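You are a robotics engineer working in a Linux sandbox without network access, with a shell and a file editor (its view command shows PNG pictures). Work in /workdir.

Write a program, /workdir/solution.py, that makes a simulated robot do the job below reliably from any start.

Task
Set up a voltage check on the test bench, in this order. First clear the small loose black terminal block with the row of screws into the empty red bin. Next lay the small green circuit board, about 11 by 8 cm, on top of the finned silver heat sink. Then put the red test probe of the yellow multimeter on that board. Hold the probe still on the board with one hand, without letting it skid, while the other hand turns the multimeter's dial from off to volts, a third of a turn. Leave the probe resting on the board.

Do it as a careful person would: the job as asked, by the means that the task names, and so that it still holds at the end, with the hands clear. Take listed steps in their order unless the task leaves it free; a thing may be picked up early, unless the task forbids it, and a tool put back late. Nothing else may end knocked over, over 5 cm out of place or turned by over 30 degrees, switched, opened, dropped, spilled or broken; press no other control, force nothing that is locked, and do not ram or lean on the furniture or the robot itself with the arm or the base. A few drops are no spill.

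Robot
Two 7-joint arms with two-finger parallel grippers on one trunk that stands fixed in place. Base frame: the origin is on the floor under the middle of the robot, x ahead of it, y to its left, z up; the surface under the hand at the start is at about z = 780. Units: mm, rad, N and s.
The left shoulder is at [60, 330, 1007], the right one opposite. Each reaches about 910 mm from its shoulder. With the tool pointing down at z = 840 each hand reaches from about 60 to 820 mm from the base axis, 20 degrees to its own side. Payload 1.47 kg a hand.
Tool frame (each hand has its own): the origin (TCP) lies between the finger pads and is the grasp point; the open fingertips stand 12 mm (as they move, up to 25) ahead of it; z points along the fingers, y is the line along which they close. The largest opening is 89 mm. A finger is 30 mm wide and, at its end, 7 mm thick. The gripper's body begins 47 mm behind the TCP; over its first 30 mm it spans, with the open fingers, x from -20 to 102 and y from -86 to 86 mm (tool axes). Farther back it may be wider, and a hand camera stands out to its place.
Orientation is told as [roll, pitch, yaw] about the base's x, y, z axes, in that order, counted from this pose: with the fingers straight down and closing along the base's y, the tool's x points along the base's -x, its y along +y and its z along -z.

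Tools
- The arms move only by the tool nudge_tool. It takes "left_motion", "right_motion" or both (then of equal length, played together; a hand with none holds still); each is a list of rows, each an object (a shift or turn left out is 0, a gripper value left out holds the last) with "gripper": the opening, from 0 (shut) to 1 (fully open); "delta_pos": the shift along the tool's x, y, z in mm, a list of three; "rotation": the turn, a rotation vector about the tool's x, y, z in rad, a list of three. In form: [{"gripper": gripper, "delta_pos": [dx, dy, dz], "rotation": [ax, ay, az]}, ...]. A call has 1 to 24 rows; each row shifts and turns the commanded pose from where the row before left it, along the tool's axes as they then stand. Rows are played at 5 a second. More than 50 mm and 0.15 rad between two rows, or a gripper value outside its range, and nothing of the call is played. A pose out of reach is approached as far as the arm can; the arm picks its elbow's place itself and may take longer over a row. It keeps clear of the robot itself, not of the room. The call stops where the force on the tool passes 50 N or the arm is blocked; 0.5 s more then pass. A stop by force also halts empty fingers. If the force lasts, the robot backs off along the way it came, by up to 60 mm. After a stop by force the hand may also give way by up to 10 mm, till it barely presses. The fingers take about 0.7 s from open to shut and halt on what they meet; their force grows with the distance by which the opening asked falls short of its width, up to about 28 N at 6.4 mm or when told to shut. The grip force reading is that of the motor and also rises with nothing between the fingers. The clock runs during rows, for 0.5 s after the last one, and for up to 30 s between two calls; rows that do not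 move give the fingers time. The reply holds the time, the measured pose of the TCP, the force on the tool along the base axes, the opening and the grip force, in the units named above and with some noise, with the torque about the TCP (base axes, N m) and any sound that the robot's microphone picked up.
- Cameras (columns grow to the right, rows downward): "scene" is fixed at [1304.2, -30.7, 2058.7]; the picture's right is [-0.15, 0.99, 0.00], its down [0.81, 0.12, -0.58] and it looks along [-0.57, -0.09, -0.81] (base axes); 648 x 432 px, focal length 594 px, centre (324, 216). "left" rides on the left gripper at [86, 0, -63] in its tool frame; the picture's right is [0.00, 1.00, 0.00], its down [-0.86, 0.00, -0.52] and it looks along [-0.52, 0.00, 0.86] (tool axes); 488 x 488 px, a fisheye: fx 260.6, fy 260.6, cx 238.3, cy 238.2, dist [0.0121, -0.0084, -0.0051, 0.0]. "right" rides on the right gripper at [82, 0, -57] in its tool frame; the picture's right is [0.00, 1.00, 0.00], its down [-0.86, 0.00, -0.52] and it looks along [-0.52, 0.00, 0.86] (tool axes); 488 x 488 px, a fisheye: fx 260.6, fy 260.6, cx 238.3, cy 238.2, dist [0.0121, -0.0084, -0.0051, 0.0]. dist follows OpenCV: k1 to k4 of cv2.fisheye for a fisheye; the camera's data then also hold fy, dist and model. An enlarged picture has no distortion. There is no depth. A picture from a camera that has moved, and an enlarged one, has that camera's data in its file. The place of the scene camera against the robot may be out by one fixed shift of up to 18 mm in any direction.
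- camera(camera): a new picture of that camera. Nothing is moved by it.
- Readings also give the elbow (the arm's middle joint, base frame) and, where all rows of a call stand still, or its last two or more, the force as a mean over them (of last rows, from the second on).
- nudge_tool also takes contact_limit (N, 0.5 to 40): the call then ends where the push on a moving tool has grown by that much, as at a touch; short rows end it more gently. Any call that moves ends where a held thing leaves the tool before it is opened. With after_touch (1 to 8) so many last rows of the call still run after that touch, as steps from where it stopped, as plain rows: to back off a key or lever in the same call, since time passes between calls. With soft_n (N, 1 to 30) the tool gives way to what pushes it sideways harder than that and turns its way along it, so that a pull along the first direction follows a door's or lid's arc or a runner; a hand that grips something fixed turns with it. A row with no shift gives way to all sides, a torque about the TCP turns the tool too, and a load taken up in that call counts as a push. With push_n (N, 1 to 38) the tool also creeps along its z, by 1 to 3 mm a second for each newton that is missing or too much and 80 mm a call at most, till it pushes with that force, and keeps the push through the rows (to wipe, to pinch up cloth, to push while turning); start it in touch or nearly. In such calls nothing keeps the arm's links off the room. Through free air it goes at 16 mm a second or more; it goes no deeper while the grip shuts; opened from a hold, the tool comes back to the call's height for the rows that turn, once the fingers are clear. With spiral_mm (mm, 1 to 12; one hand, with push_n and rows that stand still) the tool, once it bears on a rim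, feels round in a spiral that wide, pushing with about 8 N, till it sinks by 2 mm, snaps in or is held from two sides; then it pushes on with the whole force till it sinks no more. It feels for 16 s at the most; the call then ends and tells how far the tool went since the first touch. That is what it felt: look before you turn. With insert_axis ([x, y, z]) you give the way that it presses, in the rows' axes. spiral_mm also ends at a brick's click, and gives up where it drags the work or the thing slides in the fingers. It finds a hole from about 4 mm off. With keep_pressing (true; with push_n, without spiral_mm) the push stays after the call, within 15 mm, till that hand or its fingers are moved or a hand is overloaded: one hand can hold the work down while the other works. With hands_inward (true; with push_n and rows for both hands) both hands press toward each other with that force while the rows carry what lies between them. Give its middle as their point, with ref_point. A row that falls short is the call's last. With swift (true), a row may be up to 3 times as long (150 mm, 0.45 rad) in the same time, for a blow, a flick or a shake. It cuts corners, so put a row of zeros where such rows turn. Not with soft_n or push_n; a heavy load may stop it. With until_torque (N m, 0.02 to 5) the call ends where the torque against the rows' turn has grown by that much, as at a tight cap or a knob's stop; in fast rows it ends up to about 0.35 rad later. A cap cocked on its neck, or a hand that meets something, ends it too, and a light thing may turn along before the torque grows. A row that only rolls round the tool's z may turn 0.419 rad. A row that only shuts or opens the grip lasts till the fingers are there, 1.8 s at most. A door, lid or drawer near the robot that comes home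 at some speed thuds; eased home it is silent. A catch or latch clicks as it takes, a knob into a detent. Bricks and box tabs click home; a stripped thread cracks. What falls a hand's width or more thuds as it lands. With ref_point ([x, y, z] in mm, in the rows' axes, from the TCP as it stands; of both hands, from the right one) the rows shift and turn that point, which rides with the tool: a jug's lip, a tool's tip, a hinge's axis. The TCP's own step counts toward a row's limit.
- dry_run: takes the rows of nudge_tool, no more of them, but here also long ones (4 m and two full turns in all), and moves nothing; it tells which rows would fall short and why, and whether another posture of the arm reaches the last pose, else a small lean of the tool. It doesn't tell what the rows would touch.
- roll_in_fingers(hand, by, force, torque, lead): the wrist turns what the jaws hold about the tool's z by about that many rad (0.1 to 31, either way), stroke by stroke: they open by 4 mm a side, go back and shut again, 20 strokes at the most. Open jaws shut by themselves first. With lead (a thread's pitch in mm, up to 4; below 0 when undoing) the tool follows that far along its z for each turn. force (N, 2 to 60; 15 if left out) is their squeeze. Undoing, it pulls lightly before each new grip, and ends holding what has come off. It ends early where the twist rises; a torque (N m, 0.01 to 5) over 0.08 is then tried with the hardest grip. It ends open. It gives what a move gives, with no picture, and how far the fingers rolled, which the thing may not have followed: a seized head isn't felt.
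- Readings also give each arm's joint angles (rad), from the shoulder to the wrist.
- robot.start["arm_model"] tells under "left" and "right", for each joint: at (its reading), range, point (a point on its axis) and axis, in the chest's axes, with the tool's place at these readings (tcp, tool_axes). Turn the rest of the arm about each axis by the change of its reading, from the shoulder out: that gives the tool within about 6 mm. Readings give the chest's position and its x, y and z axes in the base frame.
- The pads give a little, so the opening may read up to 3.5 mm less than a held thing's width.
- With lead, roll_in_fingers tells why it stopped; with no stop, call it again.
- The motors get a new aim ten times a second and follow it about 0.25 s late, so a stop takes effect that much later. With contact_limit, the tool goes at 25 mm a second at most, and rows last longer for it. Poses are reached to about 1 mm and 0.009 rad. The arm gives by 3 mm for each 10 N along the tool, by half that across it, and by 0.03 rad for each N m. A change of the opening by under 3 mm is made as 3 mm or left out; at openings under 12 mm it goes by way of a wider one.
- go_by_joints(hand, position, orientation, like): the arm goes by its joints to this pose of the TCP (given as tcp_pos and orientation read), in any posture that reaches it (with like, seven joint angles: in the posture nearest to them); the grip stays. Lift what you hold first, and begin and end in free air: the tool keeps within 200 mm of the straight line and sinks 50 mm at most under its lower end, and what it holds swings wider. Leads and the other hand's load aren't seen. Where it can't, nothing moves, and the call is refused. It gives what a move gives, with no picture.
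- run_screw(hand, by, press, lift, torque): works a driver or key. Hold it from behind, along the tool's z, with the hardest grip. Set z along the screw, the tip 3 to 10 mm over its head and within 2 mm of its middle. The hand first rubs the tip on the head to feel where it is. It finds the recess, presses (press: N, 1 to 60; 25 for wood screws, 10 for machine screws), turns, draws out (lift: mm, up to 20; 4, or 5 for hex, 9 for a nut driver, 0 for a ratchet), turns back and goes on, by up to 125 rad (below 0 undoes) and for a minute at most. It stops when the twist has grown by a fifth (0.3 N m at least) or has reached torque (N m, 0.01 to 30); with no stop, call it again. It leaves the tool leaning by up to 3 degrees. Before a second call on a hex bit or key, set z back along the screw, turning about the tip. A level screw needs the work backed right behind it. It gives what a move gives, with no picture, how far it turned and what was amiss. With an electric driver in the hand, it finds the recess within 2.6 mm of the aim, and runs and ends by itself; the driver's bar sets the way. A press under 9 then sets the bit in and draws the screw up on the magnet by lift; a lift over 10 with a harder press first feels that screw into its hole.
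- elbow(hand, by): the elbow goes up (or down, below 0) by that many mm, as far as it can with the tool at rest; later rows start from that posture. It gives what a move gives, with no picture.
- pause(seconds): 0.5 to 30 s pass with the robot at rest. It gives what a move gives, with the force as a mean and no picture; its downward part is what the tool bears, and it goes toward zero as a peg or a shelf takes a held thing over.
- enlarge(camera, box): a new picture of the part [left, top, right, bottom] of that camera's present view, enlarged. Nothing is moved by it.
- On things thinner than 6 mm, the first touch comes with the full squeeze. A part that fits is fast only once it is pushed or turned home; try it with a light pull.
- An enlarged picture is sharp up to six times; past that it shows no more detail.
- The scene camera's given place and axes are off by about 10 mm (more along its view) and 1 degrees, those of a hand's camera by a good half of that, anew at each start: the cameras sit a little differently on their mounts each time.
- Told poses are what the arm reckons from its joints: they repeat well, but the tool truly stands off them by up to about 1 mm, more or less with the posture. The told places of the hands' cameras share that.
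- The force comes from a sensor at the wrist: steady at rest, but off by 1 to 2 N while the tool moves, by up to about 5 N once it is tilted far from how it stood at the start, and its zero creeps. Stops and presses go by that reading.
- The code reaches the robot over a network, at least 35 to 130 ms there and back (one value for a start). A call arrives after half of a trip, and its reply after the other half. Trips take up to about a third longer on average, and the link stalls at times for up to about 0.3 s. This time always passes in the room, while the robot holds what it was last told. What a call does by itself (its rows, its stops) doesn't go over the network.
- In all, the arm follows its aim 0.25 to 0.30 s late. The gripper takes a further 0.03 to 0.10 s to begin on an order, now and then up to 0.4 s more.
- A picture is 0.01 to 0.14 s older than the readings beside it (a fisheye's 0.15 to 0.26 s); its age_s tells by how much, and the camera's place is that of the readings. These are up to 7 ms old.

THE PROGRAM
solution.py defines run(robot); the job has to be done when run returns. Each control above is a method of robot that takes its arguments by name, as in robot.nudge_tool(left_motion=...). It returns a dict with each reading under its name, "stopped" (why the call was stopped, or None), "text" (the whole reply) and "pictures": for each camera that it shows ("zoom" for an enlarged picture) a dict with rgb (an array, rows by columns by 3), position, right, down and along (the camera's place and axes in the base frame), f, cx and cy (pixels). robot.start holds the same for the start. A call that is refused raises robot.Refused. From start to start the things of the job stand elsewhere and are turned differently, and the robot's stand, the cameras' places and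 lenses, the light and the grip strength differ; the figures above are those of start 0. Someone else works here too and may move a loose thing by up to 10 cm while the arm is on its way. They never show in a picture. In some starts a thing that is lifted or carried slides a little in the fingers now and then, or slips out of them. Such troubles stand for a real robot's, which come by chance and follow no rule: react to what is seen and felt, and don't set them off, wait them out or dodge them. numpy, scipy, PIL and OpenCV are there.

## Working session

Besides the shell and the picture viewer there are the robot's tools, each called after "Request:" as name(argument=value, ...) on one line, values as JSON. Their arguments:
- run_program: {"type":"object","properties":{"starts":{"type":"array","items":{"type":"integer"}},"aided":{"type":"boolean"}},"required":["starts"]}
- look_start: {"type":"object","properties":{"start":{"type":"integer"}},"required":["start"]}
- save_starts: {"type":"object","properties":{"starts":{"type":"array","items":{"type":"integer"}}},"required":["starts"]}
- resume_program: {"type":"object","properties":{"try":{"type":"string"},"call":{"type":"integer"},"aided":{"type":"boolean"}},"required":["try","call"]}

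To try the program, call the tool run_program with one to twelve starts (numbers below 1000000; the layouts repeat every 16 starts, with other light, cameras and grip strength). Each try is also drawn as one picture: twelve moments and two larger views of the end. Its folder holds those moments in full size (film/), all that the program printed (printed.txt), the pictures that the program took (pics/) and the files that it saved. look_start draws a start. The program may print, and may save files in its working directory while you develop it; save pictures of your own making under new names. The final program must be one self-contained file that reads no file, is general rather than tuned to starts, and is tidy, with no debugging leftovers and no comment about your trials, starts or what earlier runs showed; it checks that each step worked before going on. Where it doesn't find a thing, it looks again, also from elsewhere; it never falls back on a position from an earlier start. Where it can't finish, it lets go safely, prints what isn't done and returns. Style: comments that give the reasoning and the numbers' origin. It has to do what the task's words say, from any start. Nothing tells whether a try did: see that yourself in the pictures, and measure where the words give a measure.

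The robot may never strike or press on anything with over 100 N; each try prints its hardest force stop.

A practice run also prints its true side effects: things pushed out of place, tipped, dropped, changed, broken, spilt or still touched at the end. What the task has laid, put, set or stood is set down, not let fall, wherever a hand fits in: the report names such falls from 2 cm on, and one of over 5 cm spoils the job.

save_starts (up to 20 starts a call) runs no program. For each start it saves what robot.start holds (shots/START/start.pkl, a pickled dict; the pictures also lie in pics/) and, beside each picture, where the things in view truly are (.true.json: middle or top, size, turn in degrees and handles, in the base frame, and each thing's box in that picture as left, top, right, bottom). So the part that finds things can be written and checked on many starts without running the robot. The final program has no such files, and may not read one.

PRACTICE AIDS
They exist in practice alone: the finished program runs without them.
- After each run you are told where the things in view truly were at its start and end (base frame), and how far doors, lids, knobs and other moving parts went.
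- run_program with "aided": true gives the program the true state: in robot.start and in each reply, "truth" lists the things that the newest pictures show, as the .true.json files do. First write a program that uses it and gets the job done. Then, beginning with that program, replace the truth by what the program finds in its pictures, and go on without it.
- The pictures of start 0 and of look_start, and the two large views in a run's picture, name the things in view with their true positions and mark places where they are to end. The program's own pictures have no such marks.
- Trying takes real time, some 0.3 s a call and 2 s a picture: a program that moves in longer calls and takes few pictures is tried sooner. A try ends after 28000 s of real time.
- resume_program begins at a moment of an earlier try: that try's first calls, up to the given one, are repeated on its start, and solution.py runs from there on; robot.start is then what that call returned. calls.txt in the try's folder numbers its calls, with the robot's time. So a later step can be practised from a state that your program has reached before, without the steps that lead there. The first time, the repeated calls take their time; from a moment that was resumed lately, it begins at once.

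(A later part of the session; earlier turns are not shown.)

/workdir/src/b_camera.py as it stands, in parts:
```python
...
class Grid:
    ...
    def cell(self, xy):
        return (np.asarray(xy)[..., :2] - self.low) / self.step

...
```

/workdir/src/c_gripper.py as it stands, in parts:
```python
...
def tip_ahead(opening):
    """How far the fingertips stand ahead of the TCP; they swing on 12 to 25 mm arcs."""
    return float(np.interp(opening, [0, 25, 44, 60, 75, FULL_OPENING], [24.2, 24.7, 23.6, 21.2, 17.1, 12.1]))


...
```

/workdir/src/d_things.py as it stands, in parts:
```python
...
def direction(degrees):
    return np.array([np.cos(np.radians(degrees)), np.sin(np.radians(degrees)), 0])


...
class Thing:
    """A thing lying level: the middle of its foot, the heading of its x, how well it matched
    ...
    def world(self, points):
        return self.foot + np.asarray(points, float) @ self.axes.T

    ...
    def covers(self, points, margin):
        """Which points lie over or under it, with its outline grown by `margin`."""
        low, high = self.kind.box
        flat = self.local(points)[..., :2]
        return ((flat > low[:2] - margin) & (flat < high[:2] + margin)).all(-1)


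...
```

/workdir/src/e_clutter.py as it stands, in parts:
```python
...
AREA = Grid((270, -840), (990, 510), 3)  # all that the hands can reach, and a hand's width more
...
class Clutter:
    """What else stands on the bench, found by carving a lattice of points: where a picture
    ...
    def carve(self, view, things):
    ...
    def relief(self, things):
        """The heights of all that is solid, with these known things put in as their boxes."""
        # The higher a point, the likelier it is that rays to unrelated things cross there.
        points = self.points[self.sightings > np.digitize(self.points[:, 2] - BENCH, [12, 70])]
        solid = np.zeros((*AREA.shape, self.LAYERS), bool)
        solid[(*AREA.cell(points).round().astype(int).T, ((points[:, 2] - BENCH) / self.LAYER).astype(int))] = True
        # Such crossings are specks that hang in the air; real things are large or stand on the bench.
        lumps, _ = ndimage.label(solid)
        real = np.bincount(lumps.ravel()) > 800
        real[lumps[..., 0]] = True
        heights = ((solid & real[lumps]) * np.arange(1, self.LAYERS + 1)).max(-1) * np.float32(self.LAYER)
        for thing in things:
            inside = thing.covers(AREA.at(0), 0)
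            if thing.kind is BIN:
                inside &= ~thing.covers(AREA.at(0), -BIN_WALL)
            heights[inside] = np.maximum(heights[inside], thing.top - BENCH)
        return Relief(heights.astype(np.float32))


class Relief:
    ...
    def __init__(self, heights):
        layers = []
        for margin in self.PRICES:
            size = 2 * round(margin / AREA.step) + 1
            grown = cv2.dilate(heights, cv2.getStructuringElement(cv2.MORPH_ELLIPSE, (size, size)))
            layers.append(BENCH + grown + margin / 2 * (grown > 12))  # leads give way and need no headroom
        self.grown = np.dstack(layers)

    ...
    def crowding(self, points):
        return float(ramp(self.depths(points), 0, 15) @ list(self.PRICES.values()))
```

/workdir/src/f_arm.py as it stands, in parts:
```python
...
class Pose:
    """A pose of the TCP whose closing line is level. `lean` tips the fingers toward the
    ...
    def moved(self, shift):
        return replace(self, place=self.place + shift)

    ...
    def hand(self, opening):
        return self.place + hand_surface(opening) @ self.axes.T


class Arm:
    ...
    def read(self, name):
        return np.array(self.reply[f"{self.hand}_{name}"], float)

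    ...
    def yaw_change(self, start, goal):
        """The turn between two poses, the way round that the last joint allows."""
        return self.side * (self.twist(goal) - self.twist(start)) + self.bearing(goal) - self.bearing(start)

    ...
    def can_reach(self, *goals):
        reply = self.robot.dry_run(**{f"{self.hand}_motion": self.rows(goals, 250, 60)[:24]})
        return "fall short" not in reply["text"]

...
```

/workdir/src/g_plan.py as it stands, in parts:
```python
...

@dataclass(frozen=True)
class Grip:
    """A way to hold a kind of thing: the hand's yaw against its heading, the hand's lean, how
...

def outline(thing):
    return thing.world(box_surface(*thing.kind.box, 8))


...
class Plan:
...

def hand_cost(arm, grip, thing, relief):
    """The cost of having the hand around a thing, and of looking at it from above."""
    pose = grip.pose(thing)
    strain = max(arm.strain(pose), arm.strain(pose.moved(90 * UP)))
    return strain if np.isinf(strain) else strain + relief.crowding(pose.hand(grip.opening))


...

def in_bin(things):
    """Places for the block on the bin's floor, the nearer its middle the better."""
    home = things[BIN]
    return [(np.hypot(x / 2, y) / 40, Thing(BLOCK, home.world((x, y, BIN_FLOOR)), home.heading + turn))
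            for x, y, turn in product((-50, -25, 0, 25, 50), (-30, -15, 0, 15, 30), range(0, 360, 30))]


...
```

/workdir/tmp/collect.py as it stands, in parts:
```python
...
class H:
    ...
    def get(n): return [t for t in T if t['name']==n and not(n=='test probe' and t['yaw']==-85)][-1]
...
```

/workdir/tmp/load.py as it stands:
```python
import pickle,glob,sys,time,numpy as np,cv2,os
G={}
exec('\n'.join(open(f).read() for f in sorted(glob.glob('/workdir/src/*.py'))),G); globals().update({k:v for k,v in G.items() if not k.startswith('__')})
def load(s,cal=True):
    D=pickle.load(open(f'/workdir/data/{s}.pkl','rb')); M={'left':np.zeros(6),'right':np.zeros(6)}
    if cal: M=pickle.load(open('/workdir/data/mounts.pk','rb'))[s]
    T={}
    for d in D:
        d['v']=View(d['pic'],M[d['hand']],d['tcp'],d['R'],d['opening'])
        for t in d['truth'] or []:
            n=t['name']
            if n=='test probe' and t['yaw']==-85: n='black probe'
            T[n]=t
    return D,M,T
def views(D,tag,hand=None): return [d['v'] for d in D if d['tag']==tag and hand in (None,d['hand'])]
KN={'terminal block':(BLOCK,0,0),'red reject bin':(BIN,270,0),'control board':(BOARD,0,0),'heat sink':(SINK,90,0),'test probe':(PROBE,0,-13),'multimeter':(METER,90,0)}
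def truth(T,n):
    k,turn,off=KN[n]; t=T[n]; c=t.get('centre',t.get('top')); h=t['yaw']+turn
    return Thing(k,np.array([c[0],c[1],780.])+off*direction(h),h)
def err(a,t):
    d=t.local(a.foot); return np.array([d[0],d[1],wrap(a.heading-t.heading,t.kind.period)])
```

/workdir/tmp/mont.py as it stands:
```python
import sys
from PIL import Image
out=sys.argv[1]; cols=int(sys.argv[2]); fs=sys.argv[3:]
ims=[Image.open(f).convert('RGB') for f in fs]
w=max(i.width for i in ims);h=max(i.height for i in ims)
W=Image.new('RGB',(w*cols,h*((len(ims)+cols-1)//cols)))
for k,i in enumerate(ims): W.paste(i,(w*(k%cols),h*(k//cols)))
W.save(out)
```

```bash
cd /workdir && python3 - <<'E'
p='src/g_plan.py'; s=open(p).read()
a=s.index('@dataclass(frozen=True)\nclass Grip'); b=s.index('def outline')
s=s[:a]+'''PAD = 30.0  # a finger's width


@dataclass(frozen=True)
class Grip:
    """A way to hold a kind of thing: the hand's yaw against its heading, the hand's lean, how
    far from its middle the pads sit, and the room that the open jaws leave it. With a `skew`
    the hand comes down askew, to fit a tight place, and the jaws swing the thing into line."""
    kind: Kind
    turn: float
    lean: float = 0.0
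    shift: float = 0.0
    spare: float = 22.0
    skew: float = 0.0

    @property
    def width(self):
        return self.kind.size[0 if self.turn % 180 else 1]

    @property
    def span(self):
        """How much of the opening the thing takes up before the jaws shut."""
        skew = np.radians(abs(self.skew))
        return self.width / np.cos(skew) + PAD * np.tan(skew)

    @property
    def opening(self):
        return min(FULL_OPENING, round(self.span + self.spare))

    @property
    def price(self):
        """Upright, square, central grips with room to spare hold best."""
        return abs(self.lean) / 25 + abs(self.skew) / 15 + abs(self.shift) / 35 + (22 - self.opening + self.span) / 15

    @property
    def sole(self):
        """The fingers' height above the thing's foot; less on a thin thing, to get past its widest part."""
        return min(4, self.kind.size[2] / 5)

    @cached_property
    def contact(self):
        """Where the pads' touch begins and ends at half the thing's height, counted from the
        TCP the way that the fingers lean. Leaning pads reach down with one corner only."""
        lean, depth = np.radians(abs(self.lean)), self.kind.size[2] / 2 - self.sole
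        first = tip_ahead(self.width) * np.sin(lean) - PAD / 2 * np.cos(lean) - depth * np.tan(lean)
        return first, first + min(PAD / np.cos(lean), 2 * depth / max(np.sin(2 * lean), 1e-9))

    @property
    def overlap(self):
        """How much of the pads' touch lies on the thing."""
        touch = np.ptp(self.contact)
        return min(touch, touch / 2 + self.kind.size[1 if self.turn % 180 else 0] / 2 - abs(self.shift))

    @cached_property
    def offset(self):
        """The TCP in the thing's frame."""
        lean = np.radians(abs(self.lean))
        height = self.sole + tip_ahead(self.width) * np.cos(lean) + PAD / 2 * np.sin(lean)
        return (self.shift + np.sign(self.lean) * np.mean(self.contact)) * direction(self.turn) + height * UP

    def pose(self, thing):
        """The hand's pose while it holds `thing`."""
        return Pose(thing.world(self.offset), thing.heading + self.turn, self.lean)

    def load(self, pose):
        """Where the thing is while the hand holds it at `pose`."""
        thing = Thing(self.kind, pose.place, pose.yaw - self.turn)
        return replace(thing, foot=thing.world(-self.offset))

    def taking(self, thing):
        """The hand's pose to take `thing`, which will swing about the pads by the skew."""
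        pads = self.shift * direction(self.turn)
        swung = Thing(self.kind, thing.world(pads), thing.heading + self.skew)
        return self.pose(replace(swung, foot=swung.world(-pads)))

    def holds(self, opening):
        """The pads give, so the reading may be 3.5 mm short; a little more for noise."""
        return abs(opening - self.width) < 5


@cache
def grips(kind):
    """All grips that leave 5 mm a side and get a fair part of the pads on the thing, cheapest first."""
    choices = product((0, 90, 180, 270), (-20, -10, 0, 10, 17, 24, 30, 36), (0, -12, 12, -24, 24, -34, 34, -43, 43),
                      (22, 12), (0, -15, 15, -30, 30))
    every = [Grip(kind, *choice) for choice in choices]
    return sorted((grip for grip in every if grip.opening - grip.span >= 10 and grip.overlap >= min(kind.size[2] * 0.6, 20)),
                  key=lambda grip: grip.price)


'''+s[b:]
a=s.index('def hand_cost'); b=s.index('def in_bin')
s=s[:a]+'''def hand_cost(arm, pose, opening, relief):
    """The cost of having the hand at a pose, and of looking down at that place from above."""
    strain = max(arm.strain(pose), arm.strain(pose.moved(90 * UP)))
    return strain if np.isinf(strain) else strain + relief.crowding(pose.hand(opening))


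def roomiest(goals, relief):
    """The best 200 goals once the room for the thing itself is priced in.
    A goal is a pair of a price and the thing as it would lie there."""
    goals = [(price + relief.crowding(outline(goal) + 12 * UP), goal) for price, goal in goals]
    return sorted(goals, key=lambda pair: pair[0])[:200]


def rank_goals(arm, grip, start, goals, relief):
    """Plans for setting a thing down that is held with the hand at `start`, cheapest first."""
    plans = []
    for price, goal in goals:
        end = grip.pose(goal)
        cost = price + hand_cost(arm, end, grip.opening, relief) + abs(arm.yaw_change(start, end)) / 250
        plans.append(Plan(cost, arm, grip, goal))
    return sorted(plans, key=lambda plan: plan.cost)


def best_plan(arms, thing, goals, relief, failed):
    """The cheapest way to take `thing` and set it down at one of the goals, or None.
    Grips like those of the `failed` plans cost extra."""
    picks, least = [], np.inf
    for grip, arm in product(grips(thing.kind), arms):
        if grip.price > least + 4:
            break
        cost = grip.price + hand_cost(arm, grip.taking(thing), grip.opening, relief)
        cost += sum(1.5 for old in failed if (old.arm, old.grip.turn, old.grip.shift) == (arm, grip.turn, grip.shift))
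        picks.append((cost, arm, grip))
        least = min(least, cost)
    goals, plans = roomiest(goals, relief), []
    for cost, arm, grip in sorted(picks, key=lambda pick: pick[0])[:40]:
        if cost >= min((plan.cost for plan in plans), default=np.inf) + 0.3:
            break
        plans += [replace(plan, cost=cost + plan.cost) for plan in rank_goals(arm, grip, grip.taking(thing), goals, relief)[:2]]
    for plan in sorted(plans, key=lambda plan: plan.cost)[:10]:
        start, end = plan.grip.taking(thing), plan.grip.pose(plan.goal)
        way = start.moved(90 * UP), start, start.moved(90 * UP), end.moved(90 * UP), end
        if np.isfinite(plan.cost) and plan.arm.can_reach(*way):
            return plan
    return None


'''+s[b:]
open(p,'w').write(s)
p='src/e_clutter.py'; s=open(p).read()
s=s.replace('''        for thing in things:
            inside = thing.covers(AREA.at(0), 0)
''','''        # What is under 12 mm wide is a lead: it gives way, so it counts as one layer only.
        heights = np.maximum(ndimage.grey_opening(heights, 4), np.minimum(heights, self.LAYER))
        for thing in things:
            inside = thing.covers(AREA.at(0), 0)
''').replace("(grown > 12))","(grown > Clutter.LAYER))")
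open(p,'w').write(s)
E
cat > tmp/p1.py <<'E'
from load import *
class FR:
    start={}
G['Arm'].can_reach=lambda s,*g: True
L,R=Arm(FR,'left'),Arm(FR,'right')
def draw(rel,p,t):
    h=rel.grown[...,0]-BENCH
    im=cv2.resize(cv2.applyColorMap(np.clip(np.sqrt(h/163)*255,0,255).astype(np.uint8),cv2.COLORMAP_TURBO),None,fx=6,fy=6,interpolation=cv2.INTER_NEAREST)
    px=lambda q: ((AREA.cell(q)+.5)*6).astype(int)
    for q in outline(t): cv2.circle(im,tuple(px(q)[::-1].tolist()),1,(0,0,255),-1)
    for q in p.grip.taking(t).hand(p.grip.opening):
        if q[2]<BENCH+66: cv2.circle(im,tuple(px(q)[::-1].tolist()),1,(255,255,255),-1)
    r,c=px(t.foot); im=cv2.copyMakeBorder(im,300,300,300,300,cv2.BORDER_CONSTANT); return im[r:r+600,c:c+600]
for s in map(int,sys.argv[1:]):
    D,M,T=load(s); V=views(D,'start')+views(D,'survey'); C=Clutter(V); th={KN[n][0]:truth(T,n) for n in KN}
    for v in V: C.carve(v,th.values())
    o=f'{s%16:2d}'; t0=time.time()
    for kind,goals,tag in ((BLOCK,in_bin,'terminal block'),(BOARD,on_sink,'control board'),(PROBE,on_board,'test probe')):
        for v in views(D,tag): C.carve(v,th.values())
        rel=C.relief([t for k,t in th.items() if k is not kind])
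        p=best_plan([R,L] if kind is PROBE else [R],th[kind],goals(th),rel,[])
        if not p: o+=' NONE'; continue
        g=p.grip; a=p.arm
        o+=f' | {p.cost:.1f} {a.hand[0]} t{g.turn} l{g.lean} s{g.shift} k{g.skew} o{g.opening:.0f} c{hand_cost(a,g.taking(th[kind]),g.opening,rel):.1f}/{hand_cost(a,g.pose(p.goal),g.opening,rel):.1f} d{a.yaw_change(g.taking(th[kind]),g.pose(p.goal)):.0f}'
        if kind is PROBE: cv2.imwrite(f'p{s}.png',draw(rel,p,th[kind]))
        th[kind]=p.goal
    print(o,f'{time.time()-t0:.0f}s')
E
cd tmp; python3 p1.py 16 17 18 19 20 21 22 23 > f1.txt & python3 p1.py 24 25 26 27 28 29 30 31 > f2.txt; wait; cat f1.txt f2.txt; python3 mont.py m.png 3 p16.png p24.png p28.png p25.png p27.png p17.png
```

```text
 0 | 0.9 r t0 l17 s0 k0 o52 c0.0/0.0 d-49 | 1.0 r t180 l0 s0 k0 o89 c0.1/0.0 d88 | 2.3 r t180 l-10 s0 k0 o36 c1.1/0.2 d-150 2s
 1 | 1.8 r t0 l24 s12 k0 o52 c0.3/0.2 d-8 | 0.9 r t180 l0 s0 k0 o89 c0.1/0.0 d56 | 1.4 r t180 l0 s12 k0 o36 c0.2/0.2 d-150 2s
 2 | 1.3 r t0 l17 s0 k0 o52 c0.3/0.0 d-79 | 1.0 r t180 l0 s0 k0 o89 c0.1/0.0 d90 | 1.0 r t0 l0 s12 k0 o36 c0.2/0.2 d63 3s
 3 | 1.0 r t180 l17 s0 k0 o52 c0.0/0.0 d81 | 0.6 r t180 l0 s0 k0 o89 c0.0/0.0 d-13 | 0.7 l t180 l0 s0 k0 o36 c0.0/0.4 d-80 2s
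 4 | 1.2 r t270 l17 s0 k0 o89 c0.0/0.0 d-80 | 0.8 r t180 l0 s0 k0 o89 c0.1/0.0 d-48 | 0.3 r t0 l0 s0 k0 o36 c0.0/0.2 d13 2s
 5 | 0.8 r t180 l10 s0 k0 o52 c0.0/0.2 d48 | 0.9 r t180 l0 s0 k0 o89 c0.1/0.0 d-54 | 0.5 r t0 l0 s0 k0 o36 c0.0/0.2 d48 2s
 6 | 0.9 r t270 l10 s0 k0 o89 c0.3/0.0 d-14 | 1.3 r t0 l10 s0 k0 o89 c0.0/0.0 d88 | 0.7 r t0 l0 s0 k0 o36 c0.0/0.2 d119 2s
 7 | 0.8 r t270 l10 s0 k0 o89 c0.0/0.0 d-50 | 0.9 r t180 l0 s0 k0 o89 c0.1/0.0 d69 | 1.0 l t180 l10 s0 k0 o36 c0.0/0.2 d-100 3s
 8 | 1.0 r t0 l10 s0 k0 o52 c0.2/0.0 d-85 | 0.8 r t180 l0 s0 k0 o89 c0.1/0.0 d47 | 14.2 l t0 l-10 s43 k-30 o55 c9.9/0.1 d-62 2s
 9 | 1.1 r t180 l17 s0 k0 o52 c0.2/0.0 d44 | 1.0 r t180 l0 s0 k0 o89 c0.1/0.0 d102 | 3.7 r t180 l0 s-43 k15 o44 c0.9/0.2 d-75 3s
10 | 1.0 r t180 l17 s0 k0 o52 c0.0/0.0 d-78 | 1.5 r t180 l0 s12 k0 o89 c0.2/0.0 d94 | 0.4 r t0 l0 s0 k0 o36 c0.2/0.2 d-7 2s
11 | 1.9 r t270 l24 s0 k0 o89 c0.0/0.4 d72 | 0.9 r t0 l0 s0 k0 o89 c0.0/0.0 d-80 | 2.7 r t0 l-10 s-43 k0 o36 c0.8/0.1 d-6 2s
12 | 0.4 r t180 l0 s0 k0 o52 c0.0/0.2 d53 | 0.8 r t180 l0 s0 k0 o89 c0.1/0.0 d33 | 3.7 l t180 l0 s43 k15 o44 c0.9/0.2 d-84 2s
13 | 1.1 r t270 l17 s0 k0 o89 c0.0/0.0 d-50 | 0.8 r t0 l0 s0 k0 o89 c0.0/0.0 d48 | 0.8 r t180 l0 s0 k0 o36 c0.0/0.2 d-158 2s
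14 | 0.6 r t180 l0 s0 k0 o52 c0.2/0.2 d50 | 1.0 r t180 l0 s0 k0 o89 c0.0/0.0 d98 | 0.4 r t0 l0 s0 k0 o36 c0.0/0.2 d39 2s
15 | 2.0 r t270 l24 s0 k0 o89 c0.3/0.4 d-14 | 0.6 r t180 l0 s0 k0 o89 c0.0/0.0 d11 | 0.2 r t0 l0 s0 k0 o36 c0.0/0.2 d0 2s
```

View /workdir/tmp/m.png

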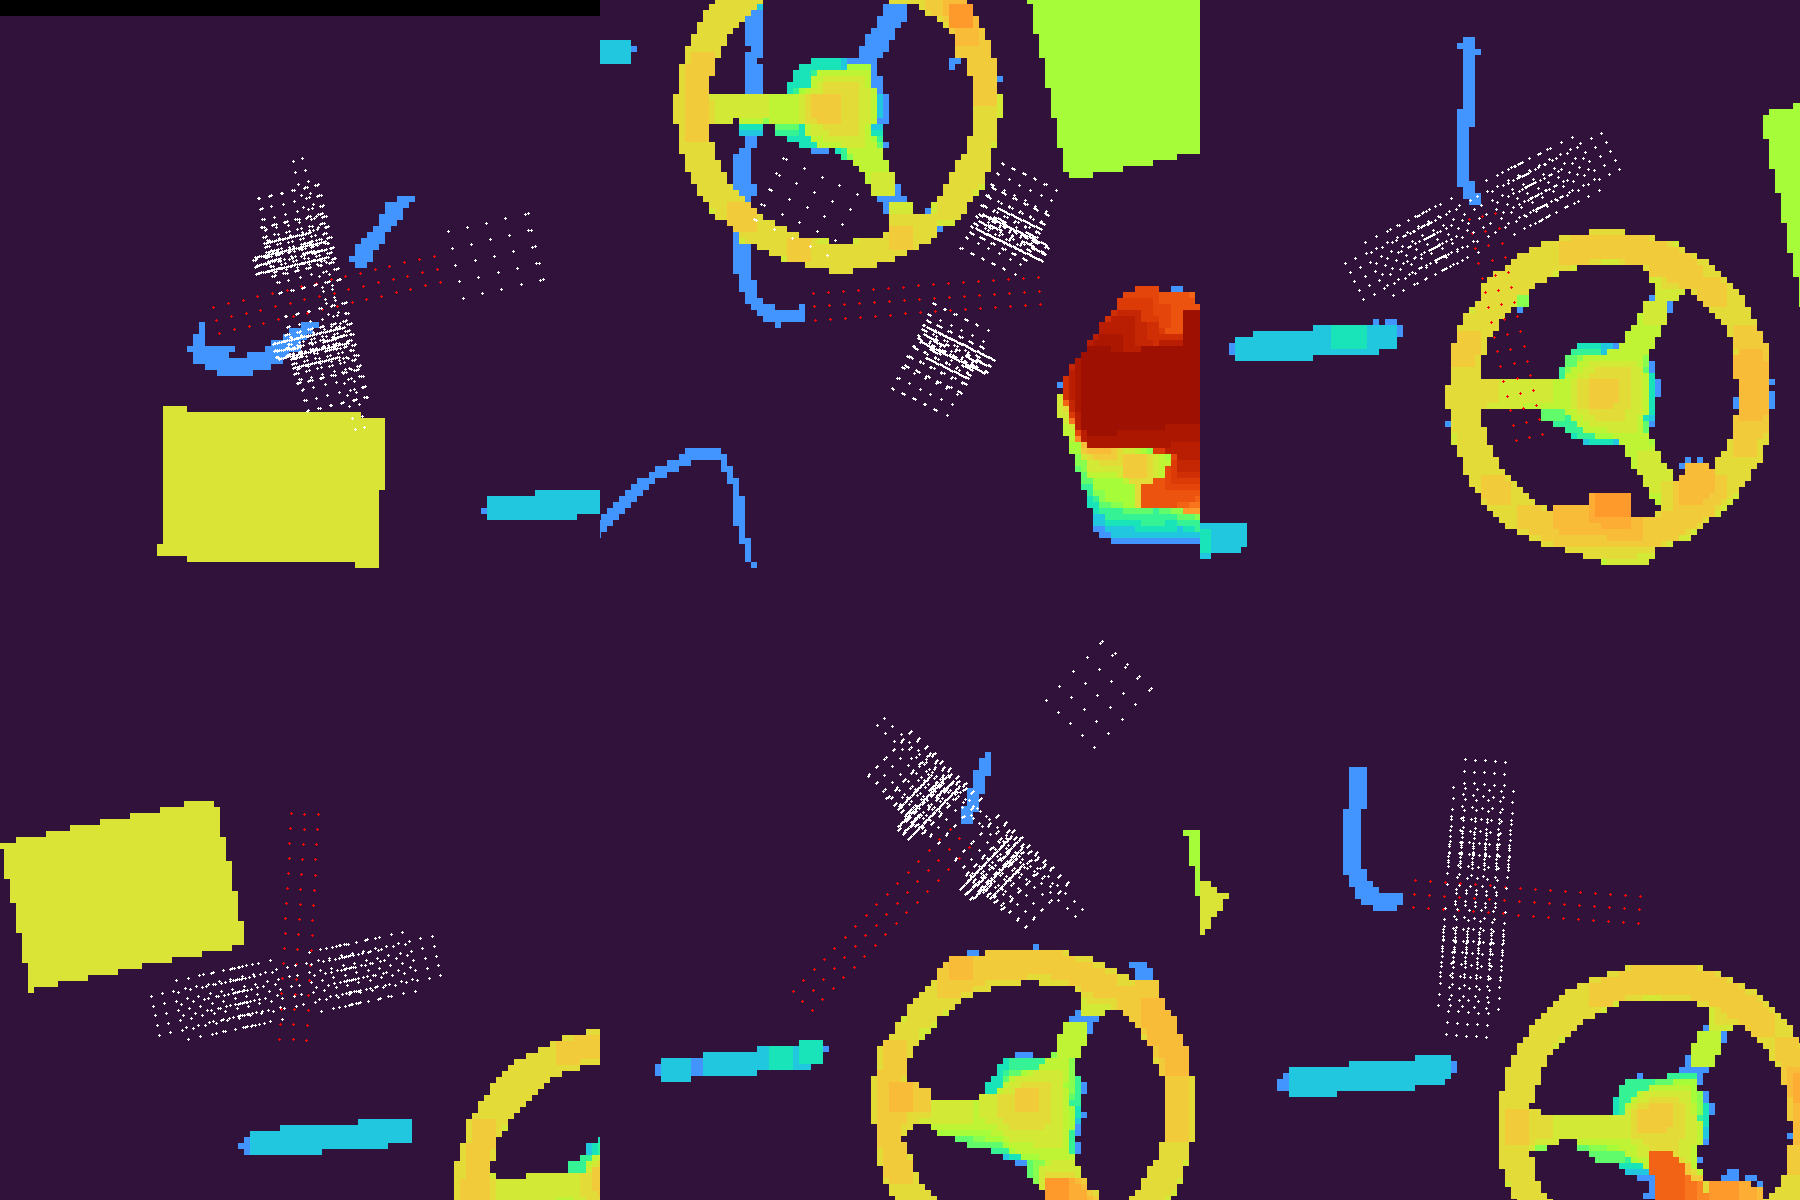

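```bash
cd /workdir && python3 - <<'E'
p='src/e_clutter.py'; s=open(p).read()
s=s.replace('''        # What is under 12 mm wide is a lead: it gives way, so it counts as one layer only.
        heights = np.maximum(ndimage.grey_opening(heights, 4), np.minimum(heights, self.LAYER))
''','''        # What is low and under 12 mm wide is a lead: it gives way, so it counts as one layer only.
        leads = (heights <= 30) & (ndimage.grey_opening(heights, 4) < heights)
        heights[leads] = np.maximum(ndimage.grey_opening(heights, 4), self.LAYER)[leads]
''')
open(p,'w').write(s)
E
cd tmp; cat > v10.py <<'E'
from load import *
D,M,T=load(24); V=views(D,'survey','left')[1:3]+views(D,'test probe zoom')+views(D,'survey','left')[3:]+views(D,'multimeter')+views(D,'test probe')
print({k:(v.get('centre',v.get('top')),v.get('size')) for k,v in T.items() if 'break' in k or 'wheel' in k})
ims=[cv2.resize(v.rgb,None,fx=1.3,fy=1.3) for v in V]
cv2.imwrite('m.png',np.vstack([np.hstack(ims[:3]),np.hstack(ims[3:])])[...,::-1])
E
python3 v10.py
```

```text
{'load bank handwheel': ([540.0, 133.0, 828.0], None), 'bench breaker lever': ([650.0, 296.0, 877.0], None)}
```

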